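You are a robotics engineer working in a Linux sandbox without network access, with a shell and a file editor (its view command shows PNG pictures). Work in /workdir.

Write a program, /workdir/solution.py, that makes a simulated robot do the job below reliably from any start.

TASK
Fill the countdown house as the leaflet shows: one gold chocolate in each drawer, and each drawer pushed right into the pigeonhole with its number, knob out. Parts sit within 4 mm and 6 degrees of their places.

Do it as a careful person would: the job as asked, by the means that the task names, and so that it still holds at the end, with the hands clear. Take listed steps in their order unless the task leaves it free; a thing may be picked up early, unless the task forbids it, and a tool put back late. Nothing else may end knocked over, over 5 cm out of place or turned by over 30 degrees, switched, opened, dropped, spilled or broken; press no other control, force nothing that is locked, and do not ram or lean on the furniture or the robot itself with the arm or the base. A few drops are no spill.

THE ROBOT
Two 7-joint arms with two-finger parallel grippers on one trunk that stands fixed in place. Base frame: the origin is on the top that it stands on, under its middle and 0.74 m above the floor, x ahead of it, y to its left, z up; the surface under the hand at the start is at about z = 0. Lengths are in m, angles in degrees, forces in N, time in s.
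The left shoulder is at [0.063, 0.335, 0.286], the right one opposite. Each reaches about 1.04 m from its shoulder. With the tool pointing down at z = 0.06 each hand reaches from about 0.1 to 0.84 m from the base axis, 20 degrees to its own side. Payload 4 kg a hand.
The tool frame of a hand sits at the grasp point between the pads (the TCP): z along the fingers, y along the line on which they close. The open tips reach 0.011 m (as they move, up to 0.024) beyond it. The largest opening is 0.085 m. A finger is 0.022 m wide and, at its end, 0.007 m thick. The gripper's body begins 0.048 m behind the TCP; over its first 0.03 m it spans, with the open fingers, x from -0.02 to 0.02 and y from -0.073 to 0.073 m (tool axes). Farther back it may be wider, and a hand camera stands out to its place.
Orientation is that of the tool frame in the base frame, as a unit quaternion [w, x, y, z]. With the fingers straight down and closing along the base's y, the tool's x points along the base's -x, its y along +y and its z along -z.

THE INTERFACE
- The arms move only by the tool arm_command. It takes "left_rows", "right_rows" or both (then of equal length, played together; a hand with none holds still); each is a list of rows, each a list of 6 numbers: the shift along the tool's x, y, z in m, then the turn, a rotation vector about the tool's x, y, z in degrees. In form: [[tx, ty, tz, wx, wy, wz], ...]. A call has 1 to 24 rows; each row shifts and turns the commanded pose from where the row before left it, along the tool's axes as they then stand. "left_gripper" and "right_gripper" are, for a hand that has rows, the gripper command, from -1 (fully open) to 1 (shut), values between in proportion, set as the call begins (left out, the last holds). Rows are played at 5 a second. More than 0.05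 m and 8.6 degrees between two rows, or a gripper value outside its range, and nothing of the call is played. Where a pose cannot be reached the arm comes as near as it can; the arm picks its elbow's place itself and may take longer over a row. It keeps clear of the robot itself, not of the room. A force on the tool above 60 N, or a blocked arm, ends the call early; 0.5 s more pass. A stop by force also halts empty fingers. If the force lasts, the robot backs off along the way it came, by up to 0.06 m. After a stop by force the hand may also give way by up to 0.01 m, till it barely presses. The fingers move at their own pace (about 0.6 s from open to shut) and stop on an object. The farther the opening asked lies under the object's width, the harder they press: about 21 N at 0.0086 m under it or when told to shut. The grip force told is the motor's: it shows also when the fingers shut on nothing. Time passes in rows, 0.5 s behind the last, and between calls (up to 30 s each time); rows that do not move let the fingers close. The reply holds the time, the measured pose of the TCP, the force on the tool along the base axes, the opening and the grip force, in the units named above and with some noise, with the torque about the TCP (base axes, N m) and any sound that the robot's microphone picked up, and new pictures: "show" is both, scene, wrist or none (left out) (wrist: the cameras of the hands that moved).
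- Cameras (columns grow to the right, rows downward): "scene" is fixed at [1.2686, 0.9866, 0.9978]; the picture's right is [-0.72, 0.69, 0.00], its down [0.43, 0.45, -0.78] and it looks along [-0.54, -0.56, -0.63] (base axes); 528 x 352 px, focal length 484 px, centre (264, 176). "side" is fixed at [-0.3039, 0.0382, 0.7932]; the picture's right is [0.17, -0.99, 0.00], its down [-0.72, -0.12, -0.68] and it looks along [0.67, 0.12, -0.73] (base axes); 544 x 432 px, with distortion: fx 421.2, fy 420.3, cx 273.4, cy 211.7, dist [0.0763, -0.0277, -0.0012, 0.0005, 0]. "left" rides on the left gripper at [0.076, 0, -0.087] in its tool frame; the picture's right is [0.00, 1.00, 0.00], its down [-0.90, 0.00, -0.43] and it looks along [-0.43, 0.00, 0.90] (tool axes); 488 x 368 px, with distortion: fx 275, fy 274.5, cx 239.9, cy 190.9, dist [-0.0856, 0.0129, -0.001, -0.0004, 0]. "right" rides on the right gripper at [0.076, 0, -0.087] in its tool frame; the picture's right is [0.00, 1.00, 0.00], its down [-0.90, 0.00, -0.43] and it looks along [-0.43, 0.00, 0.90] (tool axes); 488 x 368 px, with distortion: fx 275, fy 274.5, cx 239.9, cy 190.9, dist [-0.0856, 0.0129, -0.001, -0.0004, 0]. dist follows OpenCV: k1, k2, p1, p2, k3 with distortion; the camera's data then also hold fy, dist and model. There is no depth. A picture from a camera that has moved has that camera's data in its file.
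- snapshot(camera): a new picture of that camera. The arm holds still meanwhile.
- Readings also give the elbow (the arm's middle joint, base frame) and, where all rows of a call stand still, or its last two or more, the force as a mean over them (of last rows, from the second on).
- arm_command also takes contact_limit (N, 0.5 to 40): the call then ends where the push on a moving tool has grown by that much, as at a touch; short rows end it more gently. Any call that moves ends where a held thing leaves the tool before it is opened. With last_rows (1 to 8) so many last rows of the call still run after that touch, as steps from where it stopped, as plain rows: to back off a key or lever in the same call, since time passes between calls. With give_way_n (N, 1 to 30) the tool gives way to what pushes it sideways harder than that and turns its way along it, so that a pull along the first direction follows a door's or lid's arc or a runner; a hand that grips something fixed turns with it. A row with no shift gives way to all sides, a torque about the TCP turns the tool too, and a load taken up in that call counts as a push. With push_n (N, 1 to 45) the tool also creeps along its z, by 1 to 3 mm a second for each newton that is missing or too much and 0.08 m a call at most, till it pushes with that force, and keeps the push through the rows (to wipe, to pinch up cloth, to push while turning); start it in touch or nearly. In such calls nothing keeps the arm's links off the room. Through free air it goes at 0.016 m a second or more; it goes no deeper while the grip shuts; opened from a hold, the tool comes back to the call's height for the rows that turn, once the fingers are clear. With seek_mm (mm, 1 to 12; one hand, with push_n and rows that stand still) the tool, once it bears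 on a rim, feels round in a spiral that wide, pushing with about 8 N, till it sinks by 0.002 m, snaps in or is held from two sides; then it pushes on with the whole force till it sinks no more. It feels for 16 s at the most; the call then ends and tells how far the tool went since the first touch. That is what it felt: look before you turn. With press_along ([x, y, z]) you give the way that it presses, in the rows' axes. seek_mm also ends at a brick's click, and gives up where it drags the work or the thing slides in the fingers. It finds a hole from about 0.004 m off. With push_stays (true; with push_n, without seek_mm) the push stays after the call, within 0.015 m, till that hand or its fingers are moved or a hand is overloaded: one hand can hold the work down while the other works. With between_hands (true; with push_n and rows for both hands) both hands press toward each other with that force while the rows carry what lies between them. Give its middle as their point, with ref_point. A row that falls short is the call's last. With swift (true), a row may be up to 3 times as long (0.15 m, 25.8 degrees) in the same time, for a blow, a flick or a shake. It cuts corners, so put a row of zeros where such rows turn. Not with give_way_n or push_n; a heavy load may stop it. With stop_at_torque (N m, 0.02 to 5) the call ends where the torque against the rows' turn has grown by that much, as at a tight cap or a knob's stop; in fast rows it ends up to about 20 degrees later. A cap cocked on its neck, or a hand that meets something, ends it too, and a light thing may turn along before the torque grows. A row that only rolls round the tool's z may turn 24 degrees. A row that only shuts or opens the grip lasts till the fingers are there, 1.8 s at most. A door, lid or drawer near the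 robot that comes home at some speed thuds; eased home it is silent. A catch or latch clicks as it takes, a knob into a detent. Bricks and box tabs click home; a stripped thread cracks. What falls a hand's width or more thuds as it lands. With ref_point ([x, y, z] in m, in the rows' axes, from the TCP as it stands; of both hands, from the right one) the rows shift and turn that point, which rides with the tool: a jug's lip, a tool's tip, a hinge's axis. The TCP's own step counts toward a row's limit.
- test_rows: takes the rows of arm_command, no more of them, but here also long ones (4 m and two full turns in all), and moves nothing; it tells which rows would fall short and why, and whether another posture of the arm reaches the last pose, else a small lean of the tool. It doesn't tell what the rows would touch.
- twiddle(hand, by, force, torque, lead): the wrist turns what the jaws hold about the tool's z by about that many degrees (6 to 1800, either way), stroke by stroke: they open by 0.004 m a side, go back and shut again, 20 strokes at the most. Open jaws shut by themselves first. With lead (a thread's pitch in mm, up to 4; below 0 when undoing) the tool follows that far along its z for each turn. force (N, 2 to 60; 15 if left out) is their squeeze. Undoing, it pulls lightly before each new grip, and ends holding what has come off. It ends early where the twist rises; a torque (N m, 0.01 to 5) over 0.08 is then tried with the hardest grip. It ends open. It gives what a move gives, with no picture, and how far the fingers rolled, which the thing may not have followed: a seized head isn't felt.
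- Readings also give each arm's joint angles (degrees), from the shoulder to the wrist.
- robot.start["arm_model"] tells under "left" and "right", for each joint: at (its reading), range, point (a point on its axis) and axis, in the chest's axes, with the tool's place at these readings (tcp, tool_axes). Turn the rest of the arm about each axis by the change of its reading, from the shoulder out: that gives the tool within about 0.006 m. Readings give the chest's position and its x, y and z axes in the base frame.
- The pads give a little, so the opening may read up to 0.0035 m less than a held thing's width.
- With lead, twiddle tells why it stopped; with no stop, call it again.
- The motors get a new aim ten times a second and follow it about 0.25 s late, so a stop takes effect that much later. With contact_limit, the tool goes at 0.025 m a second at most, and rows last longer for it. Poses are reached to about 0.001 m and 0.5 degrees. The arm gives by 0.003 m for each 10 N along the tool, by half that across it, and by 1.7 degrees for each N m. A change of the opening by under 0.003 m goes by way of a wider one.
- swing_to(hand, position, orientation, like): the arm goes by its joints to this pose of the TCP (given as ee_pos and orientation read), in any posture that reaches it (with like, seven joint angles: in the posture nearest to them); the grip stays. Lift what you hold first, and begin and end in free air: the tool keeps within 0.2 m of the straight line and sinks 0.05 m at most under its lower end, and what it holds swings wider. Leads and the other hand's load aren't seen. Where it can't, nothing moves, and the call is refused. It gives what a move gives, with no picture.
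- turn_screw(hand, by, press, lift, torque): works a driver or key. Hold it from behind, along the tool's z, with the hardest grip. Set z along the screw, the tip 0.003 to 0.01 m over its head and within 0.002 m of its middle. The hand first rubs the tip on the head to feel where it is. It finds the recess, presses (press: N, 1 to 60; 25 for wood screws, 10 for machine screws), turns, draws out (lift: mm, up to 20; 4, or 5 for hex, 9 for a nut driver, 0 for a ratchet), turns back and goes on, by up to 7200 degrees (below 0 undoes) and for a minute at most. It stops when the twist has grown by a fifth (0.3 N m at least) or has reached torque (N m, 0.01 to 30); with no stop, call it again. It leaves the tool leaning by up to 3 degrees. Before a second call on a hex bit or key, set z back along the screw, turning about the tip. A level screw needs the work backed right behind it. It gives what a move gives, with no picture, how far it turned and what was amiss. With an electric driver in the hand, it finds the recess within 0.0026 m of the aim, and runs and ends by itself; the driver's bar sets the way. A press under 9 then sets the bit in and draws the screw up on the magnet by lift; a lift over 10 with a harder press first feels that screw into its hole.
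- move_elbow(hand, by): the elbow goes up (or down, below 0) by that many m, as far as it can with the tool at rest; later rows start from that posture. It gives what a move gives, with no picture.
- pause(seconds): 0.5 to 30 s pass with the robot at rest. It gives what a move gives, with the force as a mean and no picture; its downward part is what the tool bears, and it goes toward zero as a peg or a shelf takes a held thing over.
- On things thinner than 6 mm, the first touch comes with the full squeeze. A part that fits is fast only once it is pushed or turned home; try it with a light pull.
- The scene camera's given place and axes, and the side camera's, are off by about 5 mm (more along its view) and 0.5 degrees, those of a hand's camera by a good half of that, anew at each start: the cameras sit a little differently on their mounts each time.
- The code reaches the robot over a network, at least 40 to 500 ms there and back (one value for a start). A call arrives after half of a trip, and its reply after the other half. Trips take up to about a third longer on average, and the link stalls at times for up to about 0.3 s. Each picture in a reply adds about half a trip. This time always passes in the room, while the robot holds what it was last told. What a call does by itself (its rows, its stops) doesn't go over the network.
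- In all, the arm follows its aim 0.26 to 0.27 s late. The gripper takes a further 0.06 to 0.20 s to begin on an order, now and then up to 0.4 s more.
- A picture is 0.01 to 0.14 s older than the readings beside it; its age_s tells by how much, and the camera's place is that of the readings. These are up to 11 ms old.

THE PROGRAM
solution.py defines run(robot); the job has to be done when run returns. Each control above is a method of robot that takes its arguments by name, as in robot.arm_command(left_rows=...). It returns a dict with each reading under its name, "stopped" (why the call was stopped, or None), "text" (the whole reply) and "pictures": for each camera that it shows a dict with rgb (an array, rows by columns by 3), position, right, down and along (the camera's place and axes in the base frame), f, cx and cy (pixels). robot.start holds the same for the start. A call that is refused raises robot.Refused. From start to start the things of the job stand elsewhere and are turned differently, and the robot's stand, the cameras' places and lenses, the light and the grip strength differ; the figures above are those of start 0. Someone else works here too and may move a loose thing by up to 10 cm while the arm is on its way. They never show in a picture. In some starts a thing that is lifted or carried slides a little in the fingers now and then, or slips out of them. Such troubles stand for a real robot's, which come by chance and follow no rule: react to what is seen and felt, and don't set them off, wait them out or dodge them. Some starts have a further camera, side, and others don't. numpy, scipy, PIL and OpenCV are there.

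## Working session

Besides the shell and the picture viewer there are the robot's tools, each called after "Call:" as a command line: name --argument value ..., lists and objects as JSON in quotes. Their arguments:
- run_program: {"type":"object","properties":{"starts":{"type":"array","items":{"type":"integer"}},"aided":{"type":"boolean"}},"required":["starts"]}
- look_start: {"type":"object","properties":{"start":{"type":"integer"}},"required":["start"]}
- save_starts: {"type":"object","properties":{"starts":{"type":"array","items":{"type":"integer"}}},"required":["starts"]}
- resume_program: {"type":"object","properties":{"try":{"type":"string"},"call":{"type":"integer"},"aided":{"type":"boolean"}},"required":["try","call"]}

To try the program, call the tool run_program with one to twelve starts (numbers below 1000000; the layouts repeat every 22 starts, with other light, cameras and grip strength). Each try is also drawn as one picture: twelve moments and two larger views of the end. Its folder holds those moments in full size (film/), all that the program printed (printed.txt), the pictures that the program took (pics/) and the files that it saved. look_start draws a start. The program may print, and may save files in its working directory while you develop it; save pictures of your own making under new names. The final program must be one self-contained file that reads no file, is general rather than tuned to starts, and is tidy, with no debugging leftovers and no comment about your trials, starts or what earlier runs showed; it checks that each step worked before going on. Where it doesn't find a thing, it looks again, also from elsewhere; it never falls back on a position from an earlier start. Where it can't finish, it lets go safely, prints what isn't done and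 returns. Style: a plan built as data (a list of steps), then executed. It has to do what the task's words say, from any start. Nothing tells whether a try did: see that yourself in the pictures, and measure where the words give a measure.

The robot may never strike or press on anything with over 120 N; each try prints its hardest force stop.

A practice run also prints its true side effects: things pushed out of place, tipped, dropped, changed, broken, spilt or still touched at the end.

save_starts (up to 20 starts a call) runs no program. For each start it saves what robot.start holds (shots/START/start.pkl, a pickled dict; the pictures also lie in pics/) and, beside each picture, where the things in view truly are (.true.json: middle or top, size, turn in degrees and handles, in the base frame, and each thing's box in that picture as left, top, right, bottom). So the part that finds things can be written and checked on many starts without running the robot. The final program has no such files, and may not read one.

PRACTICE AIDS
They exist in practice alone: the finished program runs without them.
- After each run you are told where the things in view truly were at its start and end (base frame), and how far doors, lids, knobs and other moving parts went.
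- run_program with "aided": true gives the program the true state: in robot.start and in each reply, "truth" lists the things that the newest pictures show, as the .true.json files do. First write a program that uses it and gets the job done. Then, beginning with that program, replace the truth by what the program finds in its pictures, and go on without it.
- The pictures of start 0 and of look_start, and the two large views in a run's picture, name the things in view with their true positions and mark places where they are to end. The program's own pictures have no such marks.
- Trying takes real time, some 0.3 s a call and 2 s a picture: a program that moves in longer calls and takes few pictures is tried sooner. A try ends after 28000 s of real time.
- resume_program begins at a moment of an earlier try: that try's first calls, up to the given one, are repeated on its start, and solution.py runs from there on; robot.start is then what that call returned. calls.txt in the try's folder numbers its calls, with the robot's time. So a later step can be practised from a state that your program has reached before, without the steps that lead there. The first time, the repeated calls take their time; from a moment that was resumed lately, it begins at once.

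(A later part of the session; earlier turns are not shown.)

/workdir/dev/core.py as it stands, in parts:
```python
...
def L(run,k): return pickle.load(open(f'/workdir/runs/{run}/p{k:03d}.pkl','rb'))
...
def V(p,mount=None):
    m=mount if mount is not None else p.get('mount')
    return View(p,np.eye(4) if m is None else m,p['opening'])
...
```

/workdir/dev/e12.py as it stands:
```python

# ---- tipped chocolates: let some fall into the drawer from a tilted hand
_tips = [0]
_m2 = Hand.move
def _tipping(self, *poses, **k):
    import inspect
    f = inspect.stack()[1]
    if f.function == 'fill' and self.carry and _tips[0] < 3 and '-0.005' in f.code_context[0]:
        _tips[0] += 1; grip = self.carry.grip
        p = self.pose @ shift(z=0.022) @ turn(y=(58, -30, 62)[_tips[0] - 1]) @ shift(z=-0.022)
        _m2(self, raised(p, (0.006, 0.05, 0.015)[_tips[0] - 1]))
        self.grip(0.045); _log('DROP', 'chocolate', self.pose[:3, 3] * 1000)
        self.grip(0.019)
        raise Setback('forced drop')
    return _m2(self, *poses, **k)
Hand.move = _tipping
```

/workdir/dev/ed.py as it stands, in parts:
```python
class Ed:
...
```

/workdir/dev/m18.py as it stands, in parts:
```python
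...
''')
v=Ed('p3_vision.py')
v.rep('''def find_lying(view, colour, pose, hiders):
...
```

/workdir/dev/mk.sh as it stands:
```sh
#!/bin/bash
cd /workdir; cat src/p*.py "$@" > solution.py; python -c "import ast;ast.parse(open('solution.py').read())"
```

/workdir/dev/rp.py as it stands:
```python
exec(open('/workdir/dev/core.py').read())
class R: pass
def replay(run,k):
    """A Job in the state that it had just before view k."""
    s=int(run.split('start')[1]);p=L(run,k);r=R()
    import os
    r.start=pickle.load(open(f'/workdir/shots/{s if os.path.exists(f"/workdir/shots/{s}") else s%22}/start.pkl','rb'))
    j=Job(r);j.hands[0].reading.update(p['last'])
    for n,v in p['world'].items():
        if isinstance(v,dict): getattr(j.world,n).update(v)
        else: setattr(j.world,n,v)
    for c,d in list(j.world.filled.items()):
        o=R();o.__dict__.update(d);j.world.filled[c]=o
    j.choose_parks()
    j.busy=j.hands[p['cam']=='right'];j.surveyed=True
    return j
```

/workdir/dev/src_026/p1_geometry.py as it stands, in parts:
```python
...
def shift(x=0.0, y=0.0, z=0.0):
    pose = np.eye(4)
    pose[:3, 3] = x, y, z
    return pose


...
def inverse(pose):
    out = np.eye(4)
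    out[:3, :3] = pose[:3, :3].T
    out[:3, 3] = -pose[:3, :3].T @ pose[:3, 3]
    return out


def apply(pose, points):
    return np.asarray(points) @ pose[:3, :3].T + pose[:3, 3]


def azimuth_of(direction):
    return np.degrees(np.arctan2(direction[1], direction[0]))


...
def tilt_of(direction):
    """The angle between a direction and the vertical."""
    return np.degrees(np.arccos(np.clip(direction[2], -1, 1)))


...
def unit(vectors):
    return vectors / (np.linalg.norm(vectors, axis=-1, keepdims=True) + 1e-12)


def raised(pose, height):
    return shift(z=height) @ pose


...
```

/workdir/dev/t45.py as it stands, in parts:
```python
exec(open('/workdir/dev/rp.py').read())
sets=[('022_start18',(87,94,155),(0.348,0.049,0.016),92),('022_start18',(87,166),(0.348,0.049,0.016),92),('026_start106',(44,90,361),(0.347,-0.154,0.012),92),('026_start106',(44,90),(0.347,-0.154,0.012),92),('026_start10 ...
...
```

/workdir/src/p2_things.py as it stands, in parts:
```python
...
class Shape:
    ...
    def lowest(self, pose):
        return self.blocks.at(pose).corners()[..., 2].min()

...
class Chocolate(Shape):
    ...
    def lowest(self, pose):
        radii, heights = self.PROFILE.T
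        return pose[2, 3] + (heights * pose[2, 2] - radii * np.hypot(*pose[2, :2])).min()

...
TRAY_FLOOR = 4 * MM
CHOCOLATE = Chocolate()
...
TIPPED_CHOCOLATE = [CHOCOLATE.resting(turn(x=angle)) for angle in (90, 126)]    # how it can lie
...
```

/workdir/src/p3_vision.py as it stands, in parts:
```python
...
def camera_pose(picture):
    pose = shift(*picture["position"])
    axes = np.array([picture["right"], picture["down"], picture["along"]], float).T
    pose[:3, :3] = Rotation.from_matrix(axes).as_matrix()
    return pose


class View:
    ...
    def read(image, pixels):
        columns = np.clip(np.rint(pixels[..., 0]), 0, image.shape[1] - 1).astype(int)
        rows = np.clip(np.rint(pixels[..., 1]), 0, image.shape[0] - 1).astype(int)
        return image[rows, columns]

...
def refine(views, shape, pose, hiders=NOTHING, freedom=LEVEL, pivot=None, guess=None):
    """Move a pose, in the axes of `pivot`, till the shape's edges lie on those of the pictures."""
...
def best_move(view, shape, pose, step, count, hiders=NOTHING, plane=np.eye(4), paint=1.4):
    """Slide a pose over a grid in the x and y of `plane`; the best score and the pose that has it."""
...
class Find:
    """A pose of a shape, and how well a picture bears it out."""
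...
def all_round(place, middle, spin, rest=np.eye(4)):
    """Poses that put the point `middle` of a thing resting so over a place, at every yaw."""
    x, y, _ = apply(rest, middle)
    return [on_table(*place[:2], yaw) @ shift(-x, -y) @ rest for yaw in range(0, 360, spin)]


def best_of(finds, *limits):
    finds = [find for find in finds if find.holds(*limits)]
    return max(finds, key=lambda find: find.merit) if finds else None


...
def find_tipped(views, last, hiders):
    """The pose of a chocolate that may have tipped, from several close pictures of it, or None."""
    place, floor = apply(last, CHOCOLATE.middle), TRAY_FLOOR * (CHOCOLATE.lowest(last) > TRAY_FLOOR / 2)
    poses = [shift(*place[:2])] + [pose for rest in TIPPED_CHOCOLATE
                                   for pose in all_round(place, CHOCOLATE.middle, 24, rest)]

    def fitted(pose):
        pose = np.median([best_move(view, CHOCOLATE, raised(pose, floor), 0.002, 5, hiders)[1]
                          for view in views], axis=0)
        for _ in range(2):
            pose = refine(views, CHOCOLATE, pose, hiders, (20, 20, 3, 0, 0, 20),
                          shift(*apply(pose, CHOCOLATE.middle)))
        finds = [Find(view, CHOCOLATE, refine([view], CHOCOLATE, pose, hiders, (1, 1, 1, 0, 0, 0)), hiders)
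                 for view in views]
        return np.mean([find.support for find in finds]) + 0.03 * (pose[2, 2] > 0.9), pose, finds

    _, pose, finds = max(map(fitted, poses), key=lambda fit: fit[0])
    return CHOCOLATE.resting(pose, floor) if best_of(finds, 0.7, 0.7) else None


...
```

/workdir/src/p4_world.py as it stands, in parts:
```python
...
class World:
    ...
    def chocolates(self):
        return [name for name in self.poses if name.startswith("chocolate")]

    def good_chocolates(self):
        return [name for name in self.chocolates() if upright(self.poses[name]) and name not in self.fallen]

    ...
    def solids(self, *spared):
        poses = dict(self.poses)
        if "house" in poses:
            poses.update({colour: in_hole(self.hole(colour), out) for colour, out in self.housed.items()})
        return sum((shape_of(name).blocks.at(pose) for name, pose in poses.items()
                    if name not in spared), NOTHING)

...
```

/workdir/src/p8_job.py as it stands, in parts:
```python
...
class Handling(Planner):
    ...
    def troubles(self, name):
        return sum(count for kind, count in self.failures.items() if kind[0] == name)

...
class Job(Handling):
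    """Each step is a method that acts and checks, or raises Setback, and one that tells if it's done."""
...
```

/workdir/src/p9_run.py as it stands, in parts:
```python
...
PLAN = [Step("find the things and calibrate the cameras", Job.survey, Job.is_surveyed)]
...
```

```bash
cd /workdir/dev; export OMP_NUM_THREADS=1; cat > t46.py <<'EOF'
exec(open('/workdir/dev/rp.py').read())
import glob
from collections import defaultdict
rng=np.random.default_rng(1)
def fits(views,last,hiders):
    place, floor = apply(last, CHOCOLATE.middle), TRAY_FLOOR * (CHOCOLATE.lowest(last) > TRAY_FLOOR / 2)
    poses = [shift(*place[:2])] + [pose for rest in TIPPED_CHOCOLATE for pose in all_round(place, CHOCOLATE.middle, 24, rest)]
    out=[]
    for pose in poses:
        pose = np.median([best_move(view, CHOCOLATE, raised(pose, floor), 0.002, 5, hiders)[1] for view in views], axis=0)
        for _ in range(2): pose = refine(views, CHOCOLATE, pose, hiders, (20, 20, 3, 0, 0, 20), shift(*apply(pose, CHOCOLATE.middle)))
        row=[]
        for s in (0.15,0.3,0.5,1):
            F=[Find(view, CHOCOLATE, refine([view], CHOCOLATE, pose, hiders, (s, s, s, 0, 0, 0)), hiders) for view in views]
            row.append(np.mean([f.support for f in F]))
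        out.append((pose,row))
    return out
for run in sys.argv[1:]:
    G=defaultdict(list)
    for f in sorted(glob.glob(f'/workdir/runs/{run}/p*.pkl'))[:400]:
        p=pickle.load(open(f,'rb'))
        if p['mount'] is None or not p['truth'] or p['tool'][2,3]>.25: continue
        cam=camera_pose(p)@p['mount']
        for t in p['truth']:
            if 'choc' in t['name'] and t['centre'][2]<.02 and not any('drawer' in d['name'] and np.linalg.norm(np.subtract(d['centre'],t['centre'])[:2])<.03 for d in p['truth']):
                q=apply(inverse(cam),t['centre'])
                if .1<q[2]<.25 and abs(q[0]/q[2])<.55 and -.55<q[1]/q[2]<.1: G[tuple(t['centre']),t['tilt']].append((int(f[-7:-4]),unit(cam[:3,3]-t['centre']),p['cam']))
    n=0
    for (c,tilt),ks in sorted(G.items(),key=lambda g:-g[0][1]):
        for rep in range(4 if tilt>30 else 1):
            rng.shuffle(ks);sel=[]
            for k,d,cam in ks:
                if len(sel)<3 and all(d@e<.93 and cam==m for _,e,m in sel): sel.append((k,d,cam))
            if len(sel)<2 or n>9: continue
            n+=1
            views=[V(L(run,k)) for k,_,_ in sel];j=replay(run,sel[0][0]);hid=j.world.solids(*j.world.chocolates())
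            O=fits(views,shift(*(np.array(c)+rng.normal(0,.002,3))[:2],.004*(c[2]>.0135)),hid)
            S=np.array([r for _,r in O]);b=S[1:].argmax(0)+1
            print(run,tilt,[k for k,_,_ in sel],'up',S[0],'lead of tipped',S[1:].max(0)-S[0],[(round(tilt_of(O[i][0][:3,2])),round(azimuth_of(O[i][0][:3,2]))) for i in b] if tilt>30 else '',flush=True)
EOF
python t46.py 026_start106 026_start105 > o1.txt 2>&1 & python t46.py 026_start107 022_start18 026_start109 > o2.txt 2>&1; wait; cat o1.txt o2.txt
```

```text
026_start106 92 [80, 375] up [0.53 0.53 0.53 0.53] lead of tipped [0.14 0.14 0.16 0.12] [(90, -8), (90, -7), (90, -7), (90, -8)]
026_start106 92 [80, 375] up [0.53 0.54 0.54 0.56] lead of tipped [0.16 0.13 0.16 0.13] [(90, -7), (90, -7), (90, -7), (90, -24)]
026_start106 92 [359, 366, 367] up [0.42 0.45 0.45 0.51] lead of tipped [0.15 0.13 0.16 0.16] [(90, -9), (90, -9), (90, -21), (90, -21)]
026_start106 92 [367, 359, 366] up [0.58 0.6  0.68 0.65] lead of tipped [0.15 0.17 0.07 0.1 ] [(90, 74), (90, 82), (90, 74), (126, 100)]
026_start106 0 [15, 16] up [0.65 0.65 1.   1.  ] lead of tipped [ 0.08  0.1  -0.25 -0.2 ] 
026_start106 0 [20, 15] up [0.78 0.78 0.78 0.81] lead of tipped [-0.09 -0.08 -0.05 -0.12] 
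026_start106 0 [20, 24] up [1. 1. 1. 1.] lead of tipped [-0.27 -0.28 -0.29 -0.25] 
026_start106 0 [16, 380] up [1.   0.99 1.   1.  ] lead of tipped [-0.25 -0.24 -0.24 -0.25] 
026_start106 0 [70, 45] up [0.97 0.98 0.98 0.98] lead of tipped [-0.23 -0.23 -0.22 -0.23] 
026_start105 0 [24, 68] up [1. 1. 1. 1.] lead of tipped [-0.22 -0.19 -0.22 -0.22] 
026_start105 0 [24, 68] up [1. 1. 1. 1.] lead of tipped [-0.22 -0.21 -0.22 -0.22] 
026_start105 0 [24, 124, 68] up [1. 1. 1. 1.] lead of tipped [-0.3  -0.31 -0.27 -0.28] 
026_start105 0 [68, 95] up [1. 1. 1. 1.] lead of tipped [-0.27 -0.24 -0.25 -0.24] 
026_start105 0 [138, 136] up [0.61 0.61 0.64 0.67] lead of tipped [0.13 0.14 0.12 0.09] 
026_start107 126 [77, 257] up [0.74 0.75 0.78 0.81] lead of tipped [0.2  0.19 0.16 0.12] [(126, -39), (126, -39), (126, -39), (126, -40)]
026_start107 92 [75, 70] up [0.68 0.68 0.69 0.68] lead of tipped [0.13 0.14 0.12 0.13] [(90, -27), (90, -27), (90, -27), (90, -27)]
026_start107 92 [60, 71] up [0.65 0.68 0.74 0.71] lead of tipped [0.18 0.15 0.11 0.12] [(90, -33), (90, -38), (90, -33), (90, -33)]
026_start107 92 [60, 71] up [0.62 0.64 0.71 0.74] lead of tipped [0.23 0.2  0.15 0.12] [(90, -36), (90, -36), (90, -36), (90, -36)]
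026_start107 92 [60, 71] up [0.62 0.62 0.69 0.69] lead of tipped [0.2  0.22 0.14 0.14] [(90, -32), (90, -32), (90, -32), (90, -32)]
026_start107 0 [163, 13] up [0.99 0.97 0.99 0.97] lead of tipped [-0.25 -0.24 -0.26 -0.22] 
026_start107 0 [241, 87] up [1. 1. 1. 1.] lead of tipped [-0.26 -0.27 -0.25 -0.25] 
026_start107 0 [163, 194] up [1. 1. 1. 1.] lead of tipped [-0.24 -0.23 -0.23 -0.25] 
026_start107 0 [274, 194] up [0.99 0.99 0.99 0.99] lead of tipped [-0.19 -0.14 -0.13 -0.15] 
022_start18 92 [155, 125] up [0.62 0.57 0.61 0.64] lead of tipped [0.2  0.26 0.22 0.18] [(90, -52), (90, -52), (90, -40), (90, -52)]
022_start18 92 [125, 167] up [0.74 0.79 0.74 0.74] lead of tipped [0.1  0.05 0.13 0.12] [(90, -42), (90, -41), (90, -52), (90, -52)]
022_start18 92 [125, 167] up [0.67 0.65 0.62 0.67] lead of tipped [0.17 0.2  0.23 0.19] [(90, -41), (90, -52), (90, -52), (90, -52)]
022_start18 92 [167, 125] up [0.71 0.71 0.74 0.75] lead of tipped [0.13 0.15 0.13 0.12] [(90, -42), (90, -52), (90, -52), (90, -52)]
022_start18 0 [20, 43] up [1. 1. 1. 1.] lead of tipped [-0.17 -0.18 -0.2  -0.21] 
026_start109 0 [121, 75] up [1. 1. 1. 1.] lead of tipped [-0.14 -0.15 -0.18 -0.17] 
026_start109 0 [95, 107] up [0.97 0.97 0.97 0.97] lead of tipped [-0.24 -0.25 -0.25 -0.22] 
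026_start109 0 [121, 158, 144] up [0.94 0.94 0.94 0.95] lead of tipped [-0.2  -0.19 -0.17 -0.17] 
```

```bash
cd /workdir/dev; export OMP_NUM_THREADS=1; cat > m19.py <<'EOF'
from ed import Ed
v=Ed('p3_vision.py')
v.rep('''        finds = [Find(view, CHOCOLATE, refine([view], CHOCOLATE, pose, hiders, (1, 1, 1, 0, 0, 0)), hiders)
                 for view in views]
        return np.mean([find.support for find in finds]) + 0.03 * (pose[2, 2] > 0.9), pose, finds
''','''        finds = [Find(view, CHOCOLATE, refine([view], CHOCOLATE, pose, hiders, (0.5,) * 3 + (0,) * 3), hiders)
                 for view in views]
        return sum(find.support for find in finds), pose, finds
''')
v.rep("best_of(finds, 0.7, 0.7)","best_of(finds, 0.6, 0.7)")
EOF
PYTHONPATH=. python m19.py
cat > e13.py <<'EOF'

# ---- short test: two drawers only; tipped chocolates are not put off
PLAN[:] = [s for s in PLAN if s is PLAN[0] or (s.subject in (('red',), ('orange',)) and 'pigeonhole' not in s.aim and 'right in' not in s.aim)]
_hc = Job.has_chocolate
def _has(self, colour):
    w = self.world
    return colour in w.filled or (bool(w.good_chocolates()) and len(w.good_chocolates()) == len(w.chocolates()))
def _fc(self, colour):
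    w = self.world
    name = min((n for n in w.chocolates() if n not in w.good_chocolates()), key=lambda name: (self.troubles(name), name not in w.fallen))
    (self.examine_chocolate if name in w.fallen else self.stand_up)(name)
PLAN[:] = [replace(s, act=_fc, done=_has, tries=8) if 'upright chocolate' in s.aim else s for s in PLAN]
EOF
sed -i 's/_tips\[0\] < 3/_tips[0] < 2/' e12.py; cd ..; dev/mk.sh dev/debug.py dev/e12.py dev/e13.py
```

```text
(no output)
```

Call:
run_program --starts '[105,109,102,103]' --aided true

```text
start 105: the program ran to its end; ended at 393 s after 116 calls; force stops 0; side effects: none; picture: runs/027_start105/film.png
truly, at the start (base frame, m): countdown house middle [0.265, -0.183, 0.109], turned 139.0 degrees; red little drawer middle [0.596, -0.303, 0.021], turned 147.0 degrees; gold chocolate middle [0.289, 0.103, 0.015], turned 126.0 degrees; orange little drawer middle [0.632, -0.137, 0.021], turned 140.0 degrees; gold chocolate middle [0.257, 0.146, 0.015], turned 166.0 degrees; yellow little drawer middle [0.4, -0.124, 0.021], turned 142.0 degrees; gold chocolate middle [0.225, 0.19, 0.015], turned -154.0 degrees; green little drawer middle [0.736, -0.27, 0.021], turned 157.0 degrees; gold chocolate middle [0.193, 0.234, 0.015], turned -114.0 degrees; teal little drawer middle [0.483, -0.006, 0.021], turned 115.0 degrees; gold chocolate middle [0.244, 0.07, 0.015], turned -74.0 degrees; blue little drawer middle [0.533, -0.23, 0.021], turned 103.0 degrees; gold chocolate middle [0.212, 0.113, 0.015], turned -34.0 degrees; purple little drawer middle [0.679, -0.201, 0.021], turned 125.0 degrees; gold chocolate middle [0.18, 0.157, 0.015], turned 6.0 degrees; pink little drawer middle [0.651, -0.447,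 0.021], turned 156.0 degrees
truly, at the end (base frame, m): countdown house middle [0.265, -0.183, 0.109], turned 139.0 degrees; red little drawer middle [0.338, -0.034, 0.021], turned 104.0 degrees; gold chocolate middle [0.325, -0.031, 0.016], turned -161.0 degrees; orange little drawer middle [0.489, -0.136, 0.021], turned -151.0 degrees; gold chocolate middle [0.257, 0.146, 0.015], turned 166.0 degrees; yellow little drawer middle [0.4, -0.124, 0.021], turned 142.0 degrees; gold chocolate middle [0.225, 0.19, 0.015], turned -154.0 degrees; green little drawer middle [0.736, -0.27, 0.021], turned 157.0 degrees; gold chocolate middle [0.193, 0.234, 0.015], turned -114.0 degrees; teal little drawer middle [0.483, -0.006, 0.021], turned 115.0 degrees; gold chocolate middle [0.5, -0.139, 0.015], turned -62.0 degrees; blue little drawer middle [0.533, -0.23, 0.021], turned 103.0 degrees; gold chocolate middle [0.212, 0.113, 0.015], turned -34.0 degrees; purple little drawer middle [0.679, -0.201, 0.021], turned 125.0 degrees; gold chocolate middle [0.18, 0.157, 0.015], turned 6.0 degrees; pink little drawer middle [0.651, -0.447, 0.021], turned 156.0 degrees
Setback in the step to put a chocolate into the red drawer: forced drop
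Setback in the step to put a chocolate into the orange drawer: forced drop

start 109: the program ran to its end; ended at 381 s after 119 calls; force stops 0; side effects: none; picture: runs/027_start109/film.png
truly, at the start (base frame, m): countdown house middle [0.229, -0.151, 0.109], turned 142.0 degrees; red little drawer middle [0.549, -0.355, 0.021], turned 142.0 degrees; gold chocolate middle [0.334, 0.13, 0.015], turned 134.0 degrees; orange little drawer middle [0.618, -0.118, 0.021], turned 145.0 degrees; gold chocolate middle [0.297, 0.169, 0.015], turned 174.0 degrees; yellow little drawer middle [0.454, -0.13, 0.021], turned 147.0 degrees; gold chocolate middle [0.26, 0.209, 0.015], turned -146.0 degrees; green little drawer middle [0.77, -0.3, 0.021], turned 123.0 degrees; gold chocolate middle [0.223, 0.248, 0.015], turned -106.0 degrees; teal little drawer middle [0.52, -0.035, 0.021], turned 161.0 degrees; gold chocolate middle [0.293, 0.092, 0.015], turned -66.0 degrees; blue little drawer middle [0.497, -0.201, 0.021], turned 124.0 degrees; gold chocolate middle [0.256, 0.131, 0.015], turned -26.0 degrees; purple little drawer middle [0.604, -0.246, 0.021], turned 147.0 degrees; gold chocolate middle [0.219, 0.17, 0.015], turned 14.0 degrees; pink little drawer middle [0.611, -0.425, 0.021], turned 150.0 degrees
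truly, at the end (base frame, m): countdown house middle [0.229, -0.151, 0.109], turned 142.0 degrees; red little drawer middle [0.419, -0.051, 0.021], turned 142.0 degrees; gold chocolate middle [0.348, -0.011, 0.015], turned 134.0 degrees; orange little drawer middle [0.347, 0.003, 0.021], turned 143.0 degrees; gold chocolate middle [0.297, 0.169, 0.015], turned 174.0 degrees; yellow little drawer middle [0.454, -0.13, 0.021], turned 147.0 degrees; gold chocolate middle [0.26, 0.209, 0.015], turned -146.0 degrees; green little drawer middle [0.77, -0.3, 0.021], turned 123.0 degrees; gold chocolate middle [0.223, 0.248, 0.015], turned -106.0 degrees; teal little drawer middle [0.52, -0.035, 0.021], turned 161.0 degrees; gold chocolate middle [0.415, -0.06, 0.018], turned -81.0 degrees; blue little drawer middle [0.497, -0.201, 0.021], turned 124.0 degrees; gold chocolate middle [0.256, 0.131, 0.015], turned -26.0 degrees; purple little drawer middle [0.604, -0.246, 0.021], turned 147.0 degrees; gold chocolate middle [0.219, 0.17, 0.015], turned 14.0 degrees; pink little drawer middle [0.611, -0.425, 0.021], turned 150.0 degrees
Setback in the step to put a chocolate into the red drawer: forced drop
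Setback in the step to put a chocolate into the orange drawer: forced drop

start 102: the program ran to its end; ended at 404 s after 118 calls; force stops 0; side effects: none; picture: runs/027_start102/film.png
truly, at the start (base frame, m): countdown house middle [0.251, -0.123, 0.109], turned 124.0 degrees; red little drawer middle [0.599, -0.31, 0.021], turned 138.0 degrees; gold chocolate middle [0.284, 0.137, 0.015], turned 138.0 degrees; orange little drawer middle [0.614, -0.159, 0.021], turned 148.0 degrees; gold chocolate middle [0.244, 0.174, 0.015], turned 178.0 degrees; yellow little drawer middle [0.469, -0.042, 0.021], turned 165.0 degrees; gold chocolate middle [0.204, 0.21, 0.015], turned -142.0 degrees; green little drawer middle [0.742, -0.261, 0.021], turned 140.0 degrees; gold chocolate middle [0.164, 0.246, 0.015], turned -102.0 degrees; teal little drawer middle [0.585, -0.077, 0.021], turned 134.0 degrees; gold chocolate middle [0.247, 0.096, 0.015], turned -62.0 degrees; blue little drawer middle [0.475, -0.283, 0.021], turned 154.0 degrees; gold chocolate middle [0.207, 0.132, 0.015], turned -22.0 degrees; purple little drawer middle [0.664, -0.232, 0.021], turned 133.0 degrees; gold chocolate middle [0.167, 0.168, 0.015], turned 18.0 degrees; pink little drawer middle [0.688, -0.37, 0.021], turned 169.0 degrees
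truly, at the end (base frame, m): countdown house middle [0.251, -0.123, 0.109], turned 124.0 degrees; red little drawer middle [0.48, -0.147, 0.021], turned 124.0 degrees; gold chocolate middle [0.38, -0.044, 0.015], turned 122.0 degrees; orange little drawer middle [0.381, -0.034, 0.021], turned 124.0 degrees; gold chocolate middle [0.244, 0.174, 0.015], turned 178.0 degrees; yellow little drawer middle [0.469, -0.042, 0.021], turned 165.0 degrees; gold chocolate middle [0.204, 0.21, 0.015], turned -142.0 degrees; green little drawer middle [0.742, -0.261, 0.021], turned 140.0 degrees; gold chocolate middle [0.164, 0.246, 0.015], turned -102.0 degrees; teal little drawer middle [0.585, -0.077, 0.021], turned 134.0 degrees; gold chocolate middle [0.474, -0.159, 0.016], turned -166.0 degrees; blue little drawer middle [0.475, -0.283, 0.021], turned 154.0 degrees; gold chocolate middle [0.207, 0.132, 0.015], turned -22.0 degrees; purple little drawer middle [0.664, -0.232, 0.021], turned 133.0 degrees; gold chocolate middle [0.167, 0.168, 0.015], turned 18.0 degrees; pink little drawer middle [0.688, -0.37, 0.021], turned 169.0 degrees
Setback in the step to put a chocolate into the red drawer: forced drop
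Setback in the step to put a chocolate into the orange drawer: forced drop

start 103: the program ran to its end; ended at 444 s after 131 calls; force stops 0; side effects: none; picture: runs/027_start103/film.png
truly, at the start (base frame, m): countdown house middle [0.212, -0.129, 0.109], turned 152.0 degrees; red little drawer middle [0.591, -0.312, 0.021], turned 127.0 degrees; gold chocolate middle [0.321, 0.062, 0.015], turned 127.0 degrees; orange little drawer middle [0.63, -0.142, 0.021], turned 123.0 degrees; gold chocolate middle [0.289, 0.105, 0.015], turned 167.0 degrees; yellow little drawer middle [0.459, -0.164, 0.021], turned 111.0 degrees; gold chocolate middle [0.257, 0.148, 0.015], turned -153.0 degrees; green little drawer middle [0.717, -0.409, 0.021], turned 123.0 degrees; gold chocolate middle [0.224, 0.192, 0.015], turned -113.0 degrees; teal little drawer middle [0.489, -0.005, 0.021], turned 109.0 degrees; gold chocolate middle [0.276, 0.028, 0.015], turned -73.0 degrees; blue little drawer middle [0.496, -0.262, 0.021], turned 111.0 degrees; gold chocolate middle [0.244, 0.072, 0.015], turned -33.0 degrees; purple little drawer middle [0.679, -0.232, 0.021], turned 150.0 degrees; gold chocolate middle [0.212, 0.115, 0.015], turned 7.0 degrees; pink little drawer middle [0.65, -0.361, 0.021], turned 139.0 degrees
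truly, at the end (base frame, m): countdown house middle [0.212, -0.129, 0.109], turned 152.0 degrees; red little drawer middle [0.363, -0.034, 0.021], turned 152.0 degrees; gold chocolate middle [0.36, -0.043, 0.018], turned 109.0 degrees; orange little drawer middle [0.398, 0.119, 0.021], turned -137.0 degrees; gold chocolate middle [0.408, 0.119, 0.015], turned 164.0 degrees; yellow little drawer middle [0.459, -0.164, 0.021], turned 111.0 degrees; gold chocolate middle [0.257, 0.148, 0.015], turned -153.0 degrees; green little drawer middle [0.717, -0.409, 0.021], turned 123.0 degrees; gold chocolate middle [0.224, 0.192, 0.015], turned -113.0 degrees; teal little drawer middle [0.489, -0.005, 0.021], turned 109.0 degrees; gold chocolate middle [0.277, 0.027, 0.015], turned -73.0 degrees; blue little drawer middle [0.496, -0.262, 0.021], turned 111.0 degrees; gold chocolate middle [0.244, 0.072, 0.015], turned -33.0 degrees; purple little drawer middle [0.679, -0.232, 0.021], turned 150.0 degrees; gold chocolate middle [0.212, 0.115, 0.015], turned 7.0 degrees; pink little drawer middle [0.65, -0.361, 0.021], turned 139.0 degrees
Setback in the step to put a chocolate into the red drawer: forced drop
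Setback in the step to put a chocolate into the orange drawer: forced drop
Setback in the step to put a chocolate into the orange drawer: the orange drawer isn't as it was
```

```bash
cd /workdir; python dev/fin.py 027; for s in 105 109 102 103; do echo == $s; grep -h "^pinch\|^centred\|^sunk\|^DROP\|^filled" runs/027_start$s/log.txt | cut -c1-170; done
```

```text
027_start102 
  @0s/v0: SURVEY 
  red@194s/v12: b b F DROP(choc 81) b 
  orange@304s/v19: b b F DROP(choc ) 
  red@396s/v25: b 
  orange@396s/v25: b
027_start103 
  @0s/v0: SURVEY 
  red@201s/v12: b b F DROP(choc 80) b 
  orange@301s/v18: b b F DROP(choc 132) 
  red@399s/v24: b 
  orange@399s/v24: b F [L171 v26 the orange drawer isn't as it was] 
  red@435s/v28: b 
  orange@435s/v28: b
027_start105 
  @0s/v0: SURVEY 
  red@196s/v12: b b F DROP(choc 75) b 
  orange@303s/v18: b b F DROP(choc 132) 
  red@386s/v24: b 
  orange@386s/v24: b
027_start109 
  @0s/v0: SURVEY 
  red@191s/v13: b b F DROP(choc ) b 
  orange@288s/v19: b b F DROP(choc 132) 
  red@373s/v25: b 
  orange@373s/v25: b
== 105
DROP chocolate [323.  -17.   75.3]
DROP chocolate [ 482.3 -146.7  132.1]
== 109
DROP chocolate [429.1 -71.4  81. ]
DROP chocolate [331.8   2.2 132.9]
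== 102
DROP chocolate [ 481.8 -167.5   81.6]
DROP chocolate [364.8 -26.2 132. ]
== 103
DROP chocolate [376.4 -51.6  80.5]
DROP chocolate [395.1 104.6 132.7]
```

```bash
cd /workdir; sed -i "s/'right in' not in s.aim/'push the' not in s.aim/" dev/e13.py; sed -i 's/(58, -30, 62)/(58, 62, -30)/; s/(0.006, 0.05, 0.015)/(0.006, 0.015, 0.05)/' dev/e12.py; dev/mk.sh dev/debug.py dev/e12.py dev/e13.py
```

```text
(no output)
```

Call:
run_program --starts '[105,109,102,103]' --aided true

```text
start 105: the program ran to its end; ended at 1178 s after 342 calls; force stops 0; side effects: none; picture: runs/028_start105/film.png
truly, at the start (base frame, m): countdown house middle [0.265, -0.183, 0.109], turned 139.0 degrees; red little drawer middle [0.596, -0.303, 0.021], turned 147.0 degrees; gold chocolate middle [0.289, 0.103, 0.015], turned 126.0 degrees; orange little drawer middle [0.632, -0.137, 0.021], turned 140.0 degrees; gold chocolate middle [0.257, 0.146, 0.015], turned 166.0 degrees; yellow little drawer middle [0.4, -0.124, 0.021], turned 142.0 degrees; gold chocolate middle [0.225, 0.19, 0.015], turned -154.0 degrees; green little drawer middle [0.736, -0.27, 0.021], turned 157.0 degrees; gold chocolate middle [0.193, 0.234, 0.015], turned -114.0 degrees; teal little drawer middle [0.483, -0.006, 0.021], turned 115.0 degrees; gold chocolate middle [0.244, 0.07, 0.015], turned -74.0 degrees; blue little drawer middle [0.533, -0.23, 0.021], turned 103.0 degrees; gold chocolate middle [0.212, 0.113, 0.015], turned -34.0 degrees; purple little drawer middle [0.679, -0.201, 0.021], turned 125.0 degrees; gold chocolate middle [0.18, 0.157, 0.015], turned 6.0 degrees; pink little drawer middle [0.651, -0.447, 0.021], turned 156.0 degrees
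truly, at the end (base frame, m): countdown house middle [0.265, -0.183, 0.109], turned 139.0 degrees; red little drawer middle [0.338, -0.034, 0.021], turned 104.0 degrees; gold chocolate middle [0.377, 0.078, 0.01], turned 28.0 degrees; orange little drawer middle [0.632, -0.137, 0.021], turned 140.0 degrees; gold chocolate middle [0.257, 0.146, 0.015], turned 166.0 degrees; yellow little drawer middle [0.4, -0.124, 0.021], turned 142.0 degrees; gold chocolate middle [0.225, 0.19, 0.015], turned -154.0 degrees; green little drawer middle [0.736, -0.27, 0.021], turned 157.0 degrees; gold chocolate middle [0.193, 0.234, 0.015], turned -114.0 degrees; teal little drawer middle [0.483, -0.006, 0.021], turned 115.0 degrees; gold chocolate middle [0.244, 0.07, 0.015], turned -74.0 degrees; blue little drawer middle [0.533, -0.23, 0.021], turned 103.0 degrees; gold chocolate middle [0.212, 0.113, 0.015], turned -34.0 degrees; purple little drawer middle [0.679, -0.201, 0.021], turned 125.0 degrees; gold chocolate middle [0.18, 0.157, 0.015], turned 6.0 degrees; pink little drawer middle [0.651, -0.447, 0.021], turned 156.0 degrees
Setback in the step to put a chocolate into the red drawer: forced drop
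Setback in the step to find an upright chocolate for the red drawer: the grip on chocolate 9 failed
Setback in the step to find an upright chocolate for the orange drawer: the grip on chocolate 13 failed
Not done: find an upright chocolate for the red drawer
Not done: have the red drawer at hand
Not done: put a chocolate into the red drawer
Not done: have the chocolate upright in the middle of the red drawer
Not done: find an upright chocolate for the orange drawer
Not done: have the orange drawer at hand
Not done: put a chocolate into the orange drawer
Not done: have the chocolate upright in the middle of the orange drawer

start 109: the program ran to its end; ended at 576 s after 176 calls; force stops 0; side effects: none; picture: runs/028_start109/film.png
truly, at the start (base frame, m): countdown house middle [0.229, -0.151, 0.109], turned 142.0 degrees; red little drawer middle [0.549, -0.355, 0.021], turned 142.0 degrees; gold chocolate middle [0.334, 0.13, 0.015], turned 134.0 degrees; orange little drawer middle [0.618, -0.118, 0.021], turned 145.0 degrees; gold chocolate middle [0.297, 0.169, 0.015], turned 174.0 degrees; yellow little drawer middle [0.454, -0.13, 0.021], turned 147.0 degrees; gold chocolate middle [0.26, 0.209, 0.015], turned -146.0 degrees; green little drawer middle [0.77, -0.3, 0.021], turned 123.0 degrees; gold chocolate middle [0.223, 0.248, 0.015], turned -106.0 degrees; teal little drawer middle [0.52, -0.035, 0.021], turned 161.0 degrees; gold chocolate middle [0.293, 0.092, 0.015], turned -66.0 degrees; blue little drawer middle [0.497, -0.201, 0.021], turned 124.0 degrees; gold chocolate middle [0.256, 0.131, 0.015], turned -26.0 degrees; purple little drawer middle [0.604, -0.246, 0.021], turned 147.0 degrees; gold chocolate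 middle [0.219, 0.17, 0.015], turned 14.0 degrees; pink little drawer middle [0.611, -0.425, 0.021], turned 150.0 degrees
truly, at the end (base frame, m): countdown house middle [0.229, -0.151, 0.109], turned 142.0 degrees; red little drawer middle [0.42, -0.05, 0.021], turned 141.0 degrees; gold chocolate middle [0.334, 0.13, 0.015], turned 134.0 degrees; orange little drawer middle [0.618, -0.118, 0.021], turned 145.0 degrees; gold chocolate middle [0.297, 0.169, 0.015], turned 174.0 degrees; yellow little drawer middle [0.454, -0.13, 0.021], turned 147.0 degrees; gold chocolate middle [0.26, 0.209, 0.015], turned -146.0 degrees; green little drawer middle [0.77, -0.3, 0.021], turned 123.0 degrees; gold chocolate middle [0.223, 0.248, 0.015], turned -106.0 degrees; teal little drawer middle [0.52, -0.035, 0.021], turned 161.0 degrees; gold chocolate middle [0.38, 0.039, 0.011], turned -117.0 degrees; blue little drawer middle [0.497, -0.201, 0.021], turned 124.0 degrees; gold chocolate middle [0.256, 0.131, 0.015], turned -26.0 degrees; purple little drawer middle [0.604, -0.246, 0.021], turned 147.0 degrees; gold chocolate middle [0.219, 0.17, 0.015], turned 14.0 degrees; pink little drawer middle [0.611, -0.425, 0.021], turned 150.0 degrees
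Setback in the step to put a chocolate into the red drawer: forced drop
Setback in the step to find an upright chocolate for the red drawer: no hand can set chocolate 16 upright
Setback in the step to find an upright chocolate for the red drawer: no hand can set chocolate 16 upright
Setback in the step to find an upright chocolate for the orange drawer: no hand can set chocolate 16 upright
Setback in the step to find an upright chocolate for the orange drawer: no hand can set chocolate 16 upright
Not done: find an upright chocolate for the red drawer
Not done: have the red drawer at hand
Not done: put a chocolate into the red drawer
Not done: have the chocolate upright in the middle of the red drawer
Not done: find an upright chocolate for the orange drawer
Not done: have the orange drawer at hand
Not done: put a chocolate into the orange drawer
Not done: have the chocolate upright in the middle of the orange drawer

start 102: the program ran to its end; ended at 1206 s after 358 calls; force stops 0; side effects: none; picture: runs/028_start102/film.png
truly, at the start (base frame, m): countdown house middle [0.251, -0.123, 0.109], turned 124.0 degrees; red little drawer middle [0.599, -0.31, 0.021], turned 138.0 degrees; gold chocolate middle [0.284, 0.137, 0.015], turned 138.0 degrees; orange little drawer middle [0.614, -0.159, 0.021], turned 148.0 degrees; gold chocolate middle [0.244, 0.174, 0.015], turned 178.0 degrees; yellow little drawer middle [0.469, -0.042, 0.021], turned 165.0 degrees; gold chocolate middle [0.204, 0.21, 0.015], turned -142.0 degrees; green little drawer middle [0.742, -0.261, 0.021], turned 140.0 degrees; gold chocolate middle [0.164, 0.246, 0.015], turned -102.0 degrees; teal little drawer middle [0.585, -0.077, 0.021], turned 134.0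 degrees; gold chocolate middle [0.247, 0.096, 0.015], turned -62.0 degrees; blue little drawer middle [0.475, -0.283, 0.021], turned 154.0 degrees; gold chocolate middle [0.207, 0.132, 0.015], turned -22.0 degrees; purple little drawer middle [0.664, -0.232, 0.021], turned 133.0 degrees; gold chocolate middle [0.167, 0.168, 0.015], turned 18.0 degrees; pink little drawer middle [0.688, -0.37, 0.021], turned 169.0 degrees
truly, at the end (base frame, m): countdown house middle [0.251, -0.123, 0.109], turned 124.0 degrees; red little drawer middle [0.478, -0.15, 0.021], turned 122.0 degrees; gold chocolate middle [0.387, 0.007, 0.015], turned 135.0 degrees; orange little drawer middle [0.395, 0.012, 0.021], turned 124.0 degrees; gold chocolate middle [0.244, 0.174, 0.015], turned 178.0 degrees; yellow little drawer middle [0.469, -0.042, 0.021], turned 165.0 degrees; gold chocolate middle [0.204, 0.21, 0.015], turned -142.0 degrees; green little drawer middle [0.742, -0.261, 0.021], turned 140.0 degrees; gold chocolate middle [0.164, 0.246, 0.015], turned -102.0 degrees; teal little drawer middle [0.585, -0.077, 0.021], turned 134.0 degrees; gold chocolate middle [0.47, -0.154, 0.015], turned -66.0 degrees; blue little drawer middle [0.475, -0.283, 0.021], turned 154.0 degrees; gold chocolate middle [0.207, 0.132, 0.015], turned -22.0 degrees; purple little drawer middle [0.664, -0.232, 0.021], turned 133.0 degrees; gold chocolate middle [0.167, 0.168, 0.015], turned 18.0 degrees; pink little drawer middle [0.688, -0.37, 0.021], turned 169.0 degrees
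Setback in the step to put a chocolate into the red drawer: forced drop
Setback in the step to put a chocolate into the red drawer: forced drop

start 103: the program ran to its end; ended at 1209 s after 369 calls; force stops 0; side effects: none; picture: runs/028_start103/film.png
truly, at the start (base frame, m): countdown house middle [0.212, -0.129, 0.109], turned 152.0 degrees; red little drawer middle [0.591, -0.312, 0.021], turned 127.0 degrees; gold chocolate middle [0.321, 0.062, 0.015], turned 127.0 degrees; orange little drawer middle [0.63, -0.142, 0.021], turned 123.0 degrees; gold chocolate middle [0.289, 0.105, 0.015], turned 167.0 degrees; yellow little drawer middle [0.459, -0.164, 0.021], turned 111.0 degrees; gold chocolate middle [0.257, 0.148, 0.015], turned -153.0 degrees; green little drawer middle [0.717, -0.409, 0.021], turned 123.0 degrees; gold chocolate middle [0.224, 0.192, 0.015], turned -113.0 degrees; teal little drawer middle [0.489, -0.005, 0.021], turned 109.0 degrees; gold chocolate middle [0.276, 0.028, 0.015], turned -73.0 degrees; blue little drawer middle [0.496, -0.262, 0.021], turned 111.0 degrees; gold chocolate middle [0.244, 0.072, 0.015], turned -33.0 degrees; purple little drawer middle [0.679, -0.232, 0.021], turned 150.0 degrees; gold chocolate middle [0.212, 0.115, 0.015], turned 7.0 degrees; pink little drawer middle [0.65, -0.361, 0.021], turned 139.0 degrees
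truly, at the end (base frame, m): countdown house middle [0.212, -0.129, 0.109], turned 152.0 degrees; red little drawer middle [0.364, -0.036, 0.021], turned 152.0 degrees; gold chocolate middle [0.298, 0.23, 0.011], turned 72.0 degrees; orange little drawer middle [0.396, 0.117, 0.021], turned -137.0 degrees; gold chocolate middle [0.402, 0.11, 0.015], turned 162.0 degrees; yellow little drawer middle [0.459, -0.164, 0.021], turned 111.0 degrees; gold chocolate middle [0.257, 0.148, 0.015], turned -153.0 degrees; green little drawer middle [0.717, -0.409, 0.021], turned 123.0 degrees; gold chocolate middle [0.224, 0.192, 0.015], turned -113.0 degrees; teal little drawer middle [0.489, -0.005, 0.021], turned 109.0 degrees; gold chocolate middle [0.359, -0.044, 0.015], turned -71.0 degrees; blue little drawer middle [0.496, -0.262, 0.021], turned 111.0 degrees; gold chocolate middle [0.244, 0.072, 0.015], turned -33.0 degrees; purple little drawer middle [0.679, -0.232, 0.021], turned 150.0 degrees; gold chocolate middle [0.212, 0.115, 0.015], turned 7.0 degrees; pink little drawer middle [0.65, -0.361, 0.021], turned 139.0 degrees
Setback in the step to put a chocolate into the red drawer: forced drop
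Setback in the step to put a chocolate into the red drawer: the left hand fell short
Setback in the step to put a chocolate into the red drawer: chocolate 6 is no longer where it was
```

```bash
cd /workdir; python dev/fin.py 028; for s in 105 109 102 103; do echo == $s; grep -h "^pinch\|^centred\|^sunk\|^DROP\|^filled\|^examined\|^righting" runs/028_start$s/log.txt | cut -c1-190; done
```

```text
028_start102 
  @0s/v0: SURVEY 
  red@195s/v12: b b F DROP(choc ) b C p(4.9/12 ['58']) OUT CHOC E(L174 8 126. true ['58']) CHOC R(126>65) CHOC E(L217 9 126. true ['126']) CHOC R(126>50) CHOC E(L260 10 90.0 true ['92']) CHOC R(90>20) CHOC E(L303 11 0.0 true ['0']) F DROP(choc 88) b C p(3.3/12 ['92']) OUT CHOC E(L397 12 90.0 true ['92']) 
  orange@929s/v57: CHOC R(90>20) CHOC E(L440 13 0.0 true ['0']) 
  red@1029s/v64: F C p(0.8/12 ['0']) 
  orange@1093s/v69: b b F C p(0.9/12 ['0'])
028_start103 
  @0s/v0: SURVEY 
  red@202s/v12: b b F DROP(choc ) b C p(4.9/12 ['58']) OUT CHOC E(L179 8 126. true ['58']) CHOC R(126>35) CHOC E(L222 9 0.0 true ['180']) F [L243 v35 the left hand fell short] CHOC E(L271 6 0.0 true ['0']) b F [L279 v41 chocolate 6 is no longer where it was] CHOC E(L297 6 0.0 true ['0']) b F C p(0.6/12 ['0']) 
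  orange@776s/v50: CHOC E(L362 9 126. true ['180']) CHOC R(126>50) CHOC E(L405 10 90.0 true ['93']) CHOC R(90>20) CHOC E(L448 11 0.0 true ['0']) b b F C p(0.8/12 ['0']) C p(-0.2/17 ['0']) C p(-0.3/17 ['0'])
028_start105 
  @0s/v0: SURVEY 
  red@196s/v12: b b F DROP(choc 74) b C p(6.7/12 ['58']) OUT CHOC E(L173 8 126. true ['126']) CHOC R(126>50) CHOC E(L216 9 90.0 true ['92']) CHOC R(90>20) [L231 v34 the grip on chocolate 9 failed] CHOC E(L249 9 90.0 true ['92']) CHOC R(90>20) CHOC E(L295 10 90.0 true ['93']) CHOC R(90>20) 
  orange@781s/v51: CHOC E(L341 11 90.0 true ['1']) CHOC R(90>20) CHOC E(L387 12 126. true ['126']) CHOC R(126>50) CHOC E(L430 13 90.0 true ['92']) CHOC R(90>20) [L442 v70 the grip on chocolate 13 failed] CHOC E(L460 13 90.0 true ['92']) CHOC R(90>20)
028_start109 
  @0s/v0: SURVEY 
  red@192s/v12: b b F DROP(choc 80) b C p(6.3/12 ['58']) OUT CHOC E(L179 15 126. true ['126']) CHOC R(126>50) CHOC E(L222 16 90.0 true []) CHOC E(L239 17 0.0 true ['0']) CHOC [L241 v35 no hand can set chocolate 16 upright] CHOC [L246 v36 no hand can set chocolate 16 upright] 
  orange@563s/v37: CHOC [L249 v37 no hand can set chocolate 16 upright] CHOC [L252 v38 no hand can set chocolate 16 upright]
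== 105
DROP chocolate [323.5 -16.1  74.8]
pinch 6.7421059382333155 12.0 [-1. -2. -0.] [(array([-1.2, -1.5, 18. ]), 58)]
centred 1.0 [-1.  2. -0.] [(array([-0.5,  1.4, 18. ]), 58)]
sunk -2.0451895574549046 [(array([-0.5,  1.4, 18. ]), 58)]
pinched -1.9451895574549016 22.4 12.7
examined chocolate 8 3 0 (np.float64(126.0), array([387.3,  63.1,  10.6])) [([0.39, 0.064, 0.011], 126)]
righting chocolate 8 126.0 50.00000000000001 0.0227 0.02
examined chocolate 9 3 0 (np.float64(90.0), array([393. ,  61.7,  11.9])) [([0.392, 0.057, 0.011], 92)]
righting chocolate 9 90.0 20.00000000000001 0.0227 0.02
examined chocolate 9 3 0 (np.float64(90.0), array([389.5,  58.1,  11.9])) [([0.388, 0.054, 0.011], 92)]
righting chocolate 9 90.0 20.00000000000001 0.0227 0.02
examined chocolate 10 3 0 (np.float64(90.0), array([372.7,  59.7,  11.9])) [([0.374, 0.056, 0.011], 93)]
righting chocolate 10 90.0 20.00000000000001 0.0227 0.02
examined chocolate 11 3 0 (np.float64(90.0), array([372.9,  71.6,  11.9])) [([0.37, 0.067, 0.01], 1)]
righting chocolate 11 90.0 20.00000000000001 0.0227 0.02
examined chocolate 12 3 0 (np.float64(126.0), array([357.4,  63.3,  10.6])) [([0.358, 0.061, 0.011], 126)]
righting chocolate 12 126.0 50.00000000000001 0.0227 0.02
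examined chocolate 13 3 0 (np.float64(90.0), array([363.6,  72.4,  11.9])) [([0.365, 0.067, 0.011], 92)]
righting chocolate 13 90.0 20.00000000000001 0.0227 0.02
examined chocolate 13 3 0 (np.float64(90.0), array([368.7,  64.8,  11.9])) [([0.368, 0.068, 0.011], 92)]
righting chocolate 13 90.0 20.00000000000001 0.0227 0.02
== 109
DROP chocolate [429.6 -68.6  80.2]
pinch 6.3421059382333045 12.0 [-1. -0.  0.] [(array([-1.8, -0.2, 18. ]), 58)]
centred 1.0 [-1. -0.  0.] [(array([-1.8, -0.2, 18. ]), 58)]
sunk 11.354810442545077 [(array([-1.8, -0.2, 18. ]), 58)]
sunk -0.1451895574549264 [(array([-1.8, -0.2, 18. ]), 58)]
pinched -0.045189557454923535 21.7 16.2
examined chocolate 15 3 0 (np.float64(126.0), array([394.4,  12. ,  10.6])) [([0.393, 0.012, 0.011], 126)]
righting chocolate 15 126.0 50.00000000000001 0.0227 0.02
examined chocolate 16 3 0 (np.float64(90.0), array([185.4, 207.1,  15.9])) []
examined chocolate 17 3 0 (np.float64(0.0), array([380.9,  39.3,  10.5])) [([0.38, 0.039, 0.011], 0)]
== 102
DROP chocolate [ 481.5 -167.1   81. ]
pinch 4.942105938233319 12.0 [ 0.5  1.  -0. ] [(array([ 0.1,  1.8, 18. ]), 58)]
centred 1.0 [ 0.5  1.  -0. ] [(array([ 0.1,  1.8, 18. ]), 58)]
sunk 0.15481044254509607 [(array([ 0.1,  1.8, 18. ]), 58)]
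pinched 0.25481044254509894 22.3 11.3
examined chocolate 8 3 0 (np.float64(126.0), array([ 535.3, -217.9,   10.6])) [([0.539, -0.222, 0.014], 58)]
righting chocolate 8 126.0 65.0 0.0227 0.02
examined chocolate 9 3 0 (np.float64(126.0), array([ 545.3, -231.4,   10.6])) [([0.546, -0.23, 0.011], 126)]
righting chocolate 9 126.0 50.00000000000001 0.0227 0.02
examined chocolate 10 3 0 (np.float64(90.0), array([ 543.8, -228.2,   11.9])) [([0.545, -0.227, 0.012], 92)]
righting chocolate 10 90.0 20.00000000000001 0.0227 0.02
examined chocolate 11 3 0 (np.float64(0.0), array([ 534.9, -218.5,   10.5])) [([0.536, -0.218, 0.011], 0)]
DROP chocolate [ 481.4 -168.7   88.8]
pinch 3.3421059382333156 12.0 [-5.   2.5 -0. ] [(array([-6.,  2., 16.]), 92)]
centred 1.0 [-4. -2. -0.] [(array([-5.9, -1.6, 16. ]), 93)]
sunk 0.7548104425450994 [(array([-5.9, -1.6, 16. ]), 93)]
pinched 0.8548104425450953 22.8 14.9
examined chocolate 12 3 0 (np.float64(90.0), array([ 541.5, -226.6,   11.9])) [([0.542, -0.226, 0.012], 92)]
righting chocolate 12 90.0 20.00000000000001 0.0227 0.02
examined chocolate 13 3 0 (np.float64(0.0), array([ 534.8, -217.8,   10.5])) [([0.536, -0.217, 0.011], 0)]
filled [ 1.  -0.5 -0. ]
pinch 0.8421059382333201 12.0 [ 1.  -0.5 -0. ] [(array([-0. ,  0.4, 15. ]), 0)]
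centred 1.0 [ 1.  0. -0.] [(array([ 0.8, -0.1, 15. ]), 0)]
filled [-0. -0. -0.]
pinch 0.9421059382333161 12.0 [ 0. -0. -0.] [(array([ 0.6, -1. , 15. ]), 0)]
centred 1.0 [ 0.   0.5 -0. ] [(array([ 0.3,  0.4, 15. ]), 0)]
== 103
DROP chocolate [375.2 -51.9  81. ]
pinch 4.942105938233306 12.0 [-1. -0.  0.] [(array([-1.6,  0.4, 18. ]), 58)]
centred 1.0 [-1.   0.5  0. ] [(array([-1.6,  0.4, 18. ]), 58)]
sunk 11.65481044254508 [(array([-1.6,  0.4, 18. ]), 58)]
sunk 0.2548104425450781 [(array([-1.6,  0.4, 18. ]), 58)]
pinched 0.35481044254507405 22.4 11.7
examined chocolate 8 3 0 (np.float64(126.0), array([424.4, 101.7,  10.6])) [([0.43, 0.099, 0.014], 58)]
righting chocolate 8 126.0 35.0 0.0227 0.02
examined chocolate 9 3 0 (np.float64(0.0), array([348.8, 182.4,  10.5])) [([0.348, 0.182, 0.011], 180)]
examined chocolate 6 3 0 (np.float64(0.0), array([277.4,  32.7,  14.5])) [([0.277, 0.031, 0.015], 0)]
examined chocolate 6 3 0 (np.float64(0.0), array([277.2,  32.5,  14.5])) [([0.277, 0.031, 0.015], 0)]
filled [-1.  -1.5  0. ]
pinch 0.6421059382333005 12.0 [-1.  -1.5  0. ] [(array([-0.6, -1.4, 15. ]), 0)]
centred 0.5839748530618476 [0.  0.5 0. ] [(array([ 0.7,  0.4, 15. ]), 0)]
examined chocolate 9 3 0 (np.float64(126.0), array([347.8, 185.9,  10.6])) [([0.348, 0.182, 0.011], 180)]
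righting chocolate 9 126.0 50.00000000000001 0.0227 0.02
examined chocolate 10 3 0 (np.float64(90.0), array([297.2, 234.3,  11.9])) [([0.298, 0.234, 0.012], 93)]
righting chocolate 10 90.0 20.00000000000001 0.0227 0.02
examined chocolate 11 3 0 (np.float64(0.0), array([296.7, 230.7,  10.5])) [([0.298, 0.23, 0.011], 0)]
filled [ 0.  -3.5  0. ]
pinch 0.8421059382333063 12.0 [ 0. -3.  0.] [(array([-0.1, -3.3, 15. ]), 0)]
centred 3.583974852061798 [ 0. -3.  0.] [(array([-0.8, -2.6, 15. ]), 0)]
pinch -0.18620219350203027 17.200000000000102 [-0.5 -3.   0. ] [(array([-0.8, -2.6, 15. ]), 0)]
centred 0.6247930815383401 [0. 3. 0.] [(array([ 0.3,  3. , 15. ]), 0)]
pinch -0.28620219350207476 17.200000000000003 [0. 3. 0.] [(array([ 0.3,  3. , 15. ]), 0)]
centred 0.6247930815383367 [ 0.5 -0.   0. ] [(array([ 0.4,  0.2, 15. ]), 0)]
```

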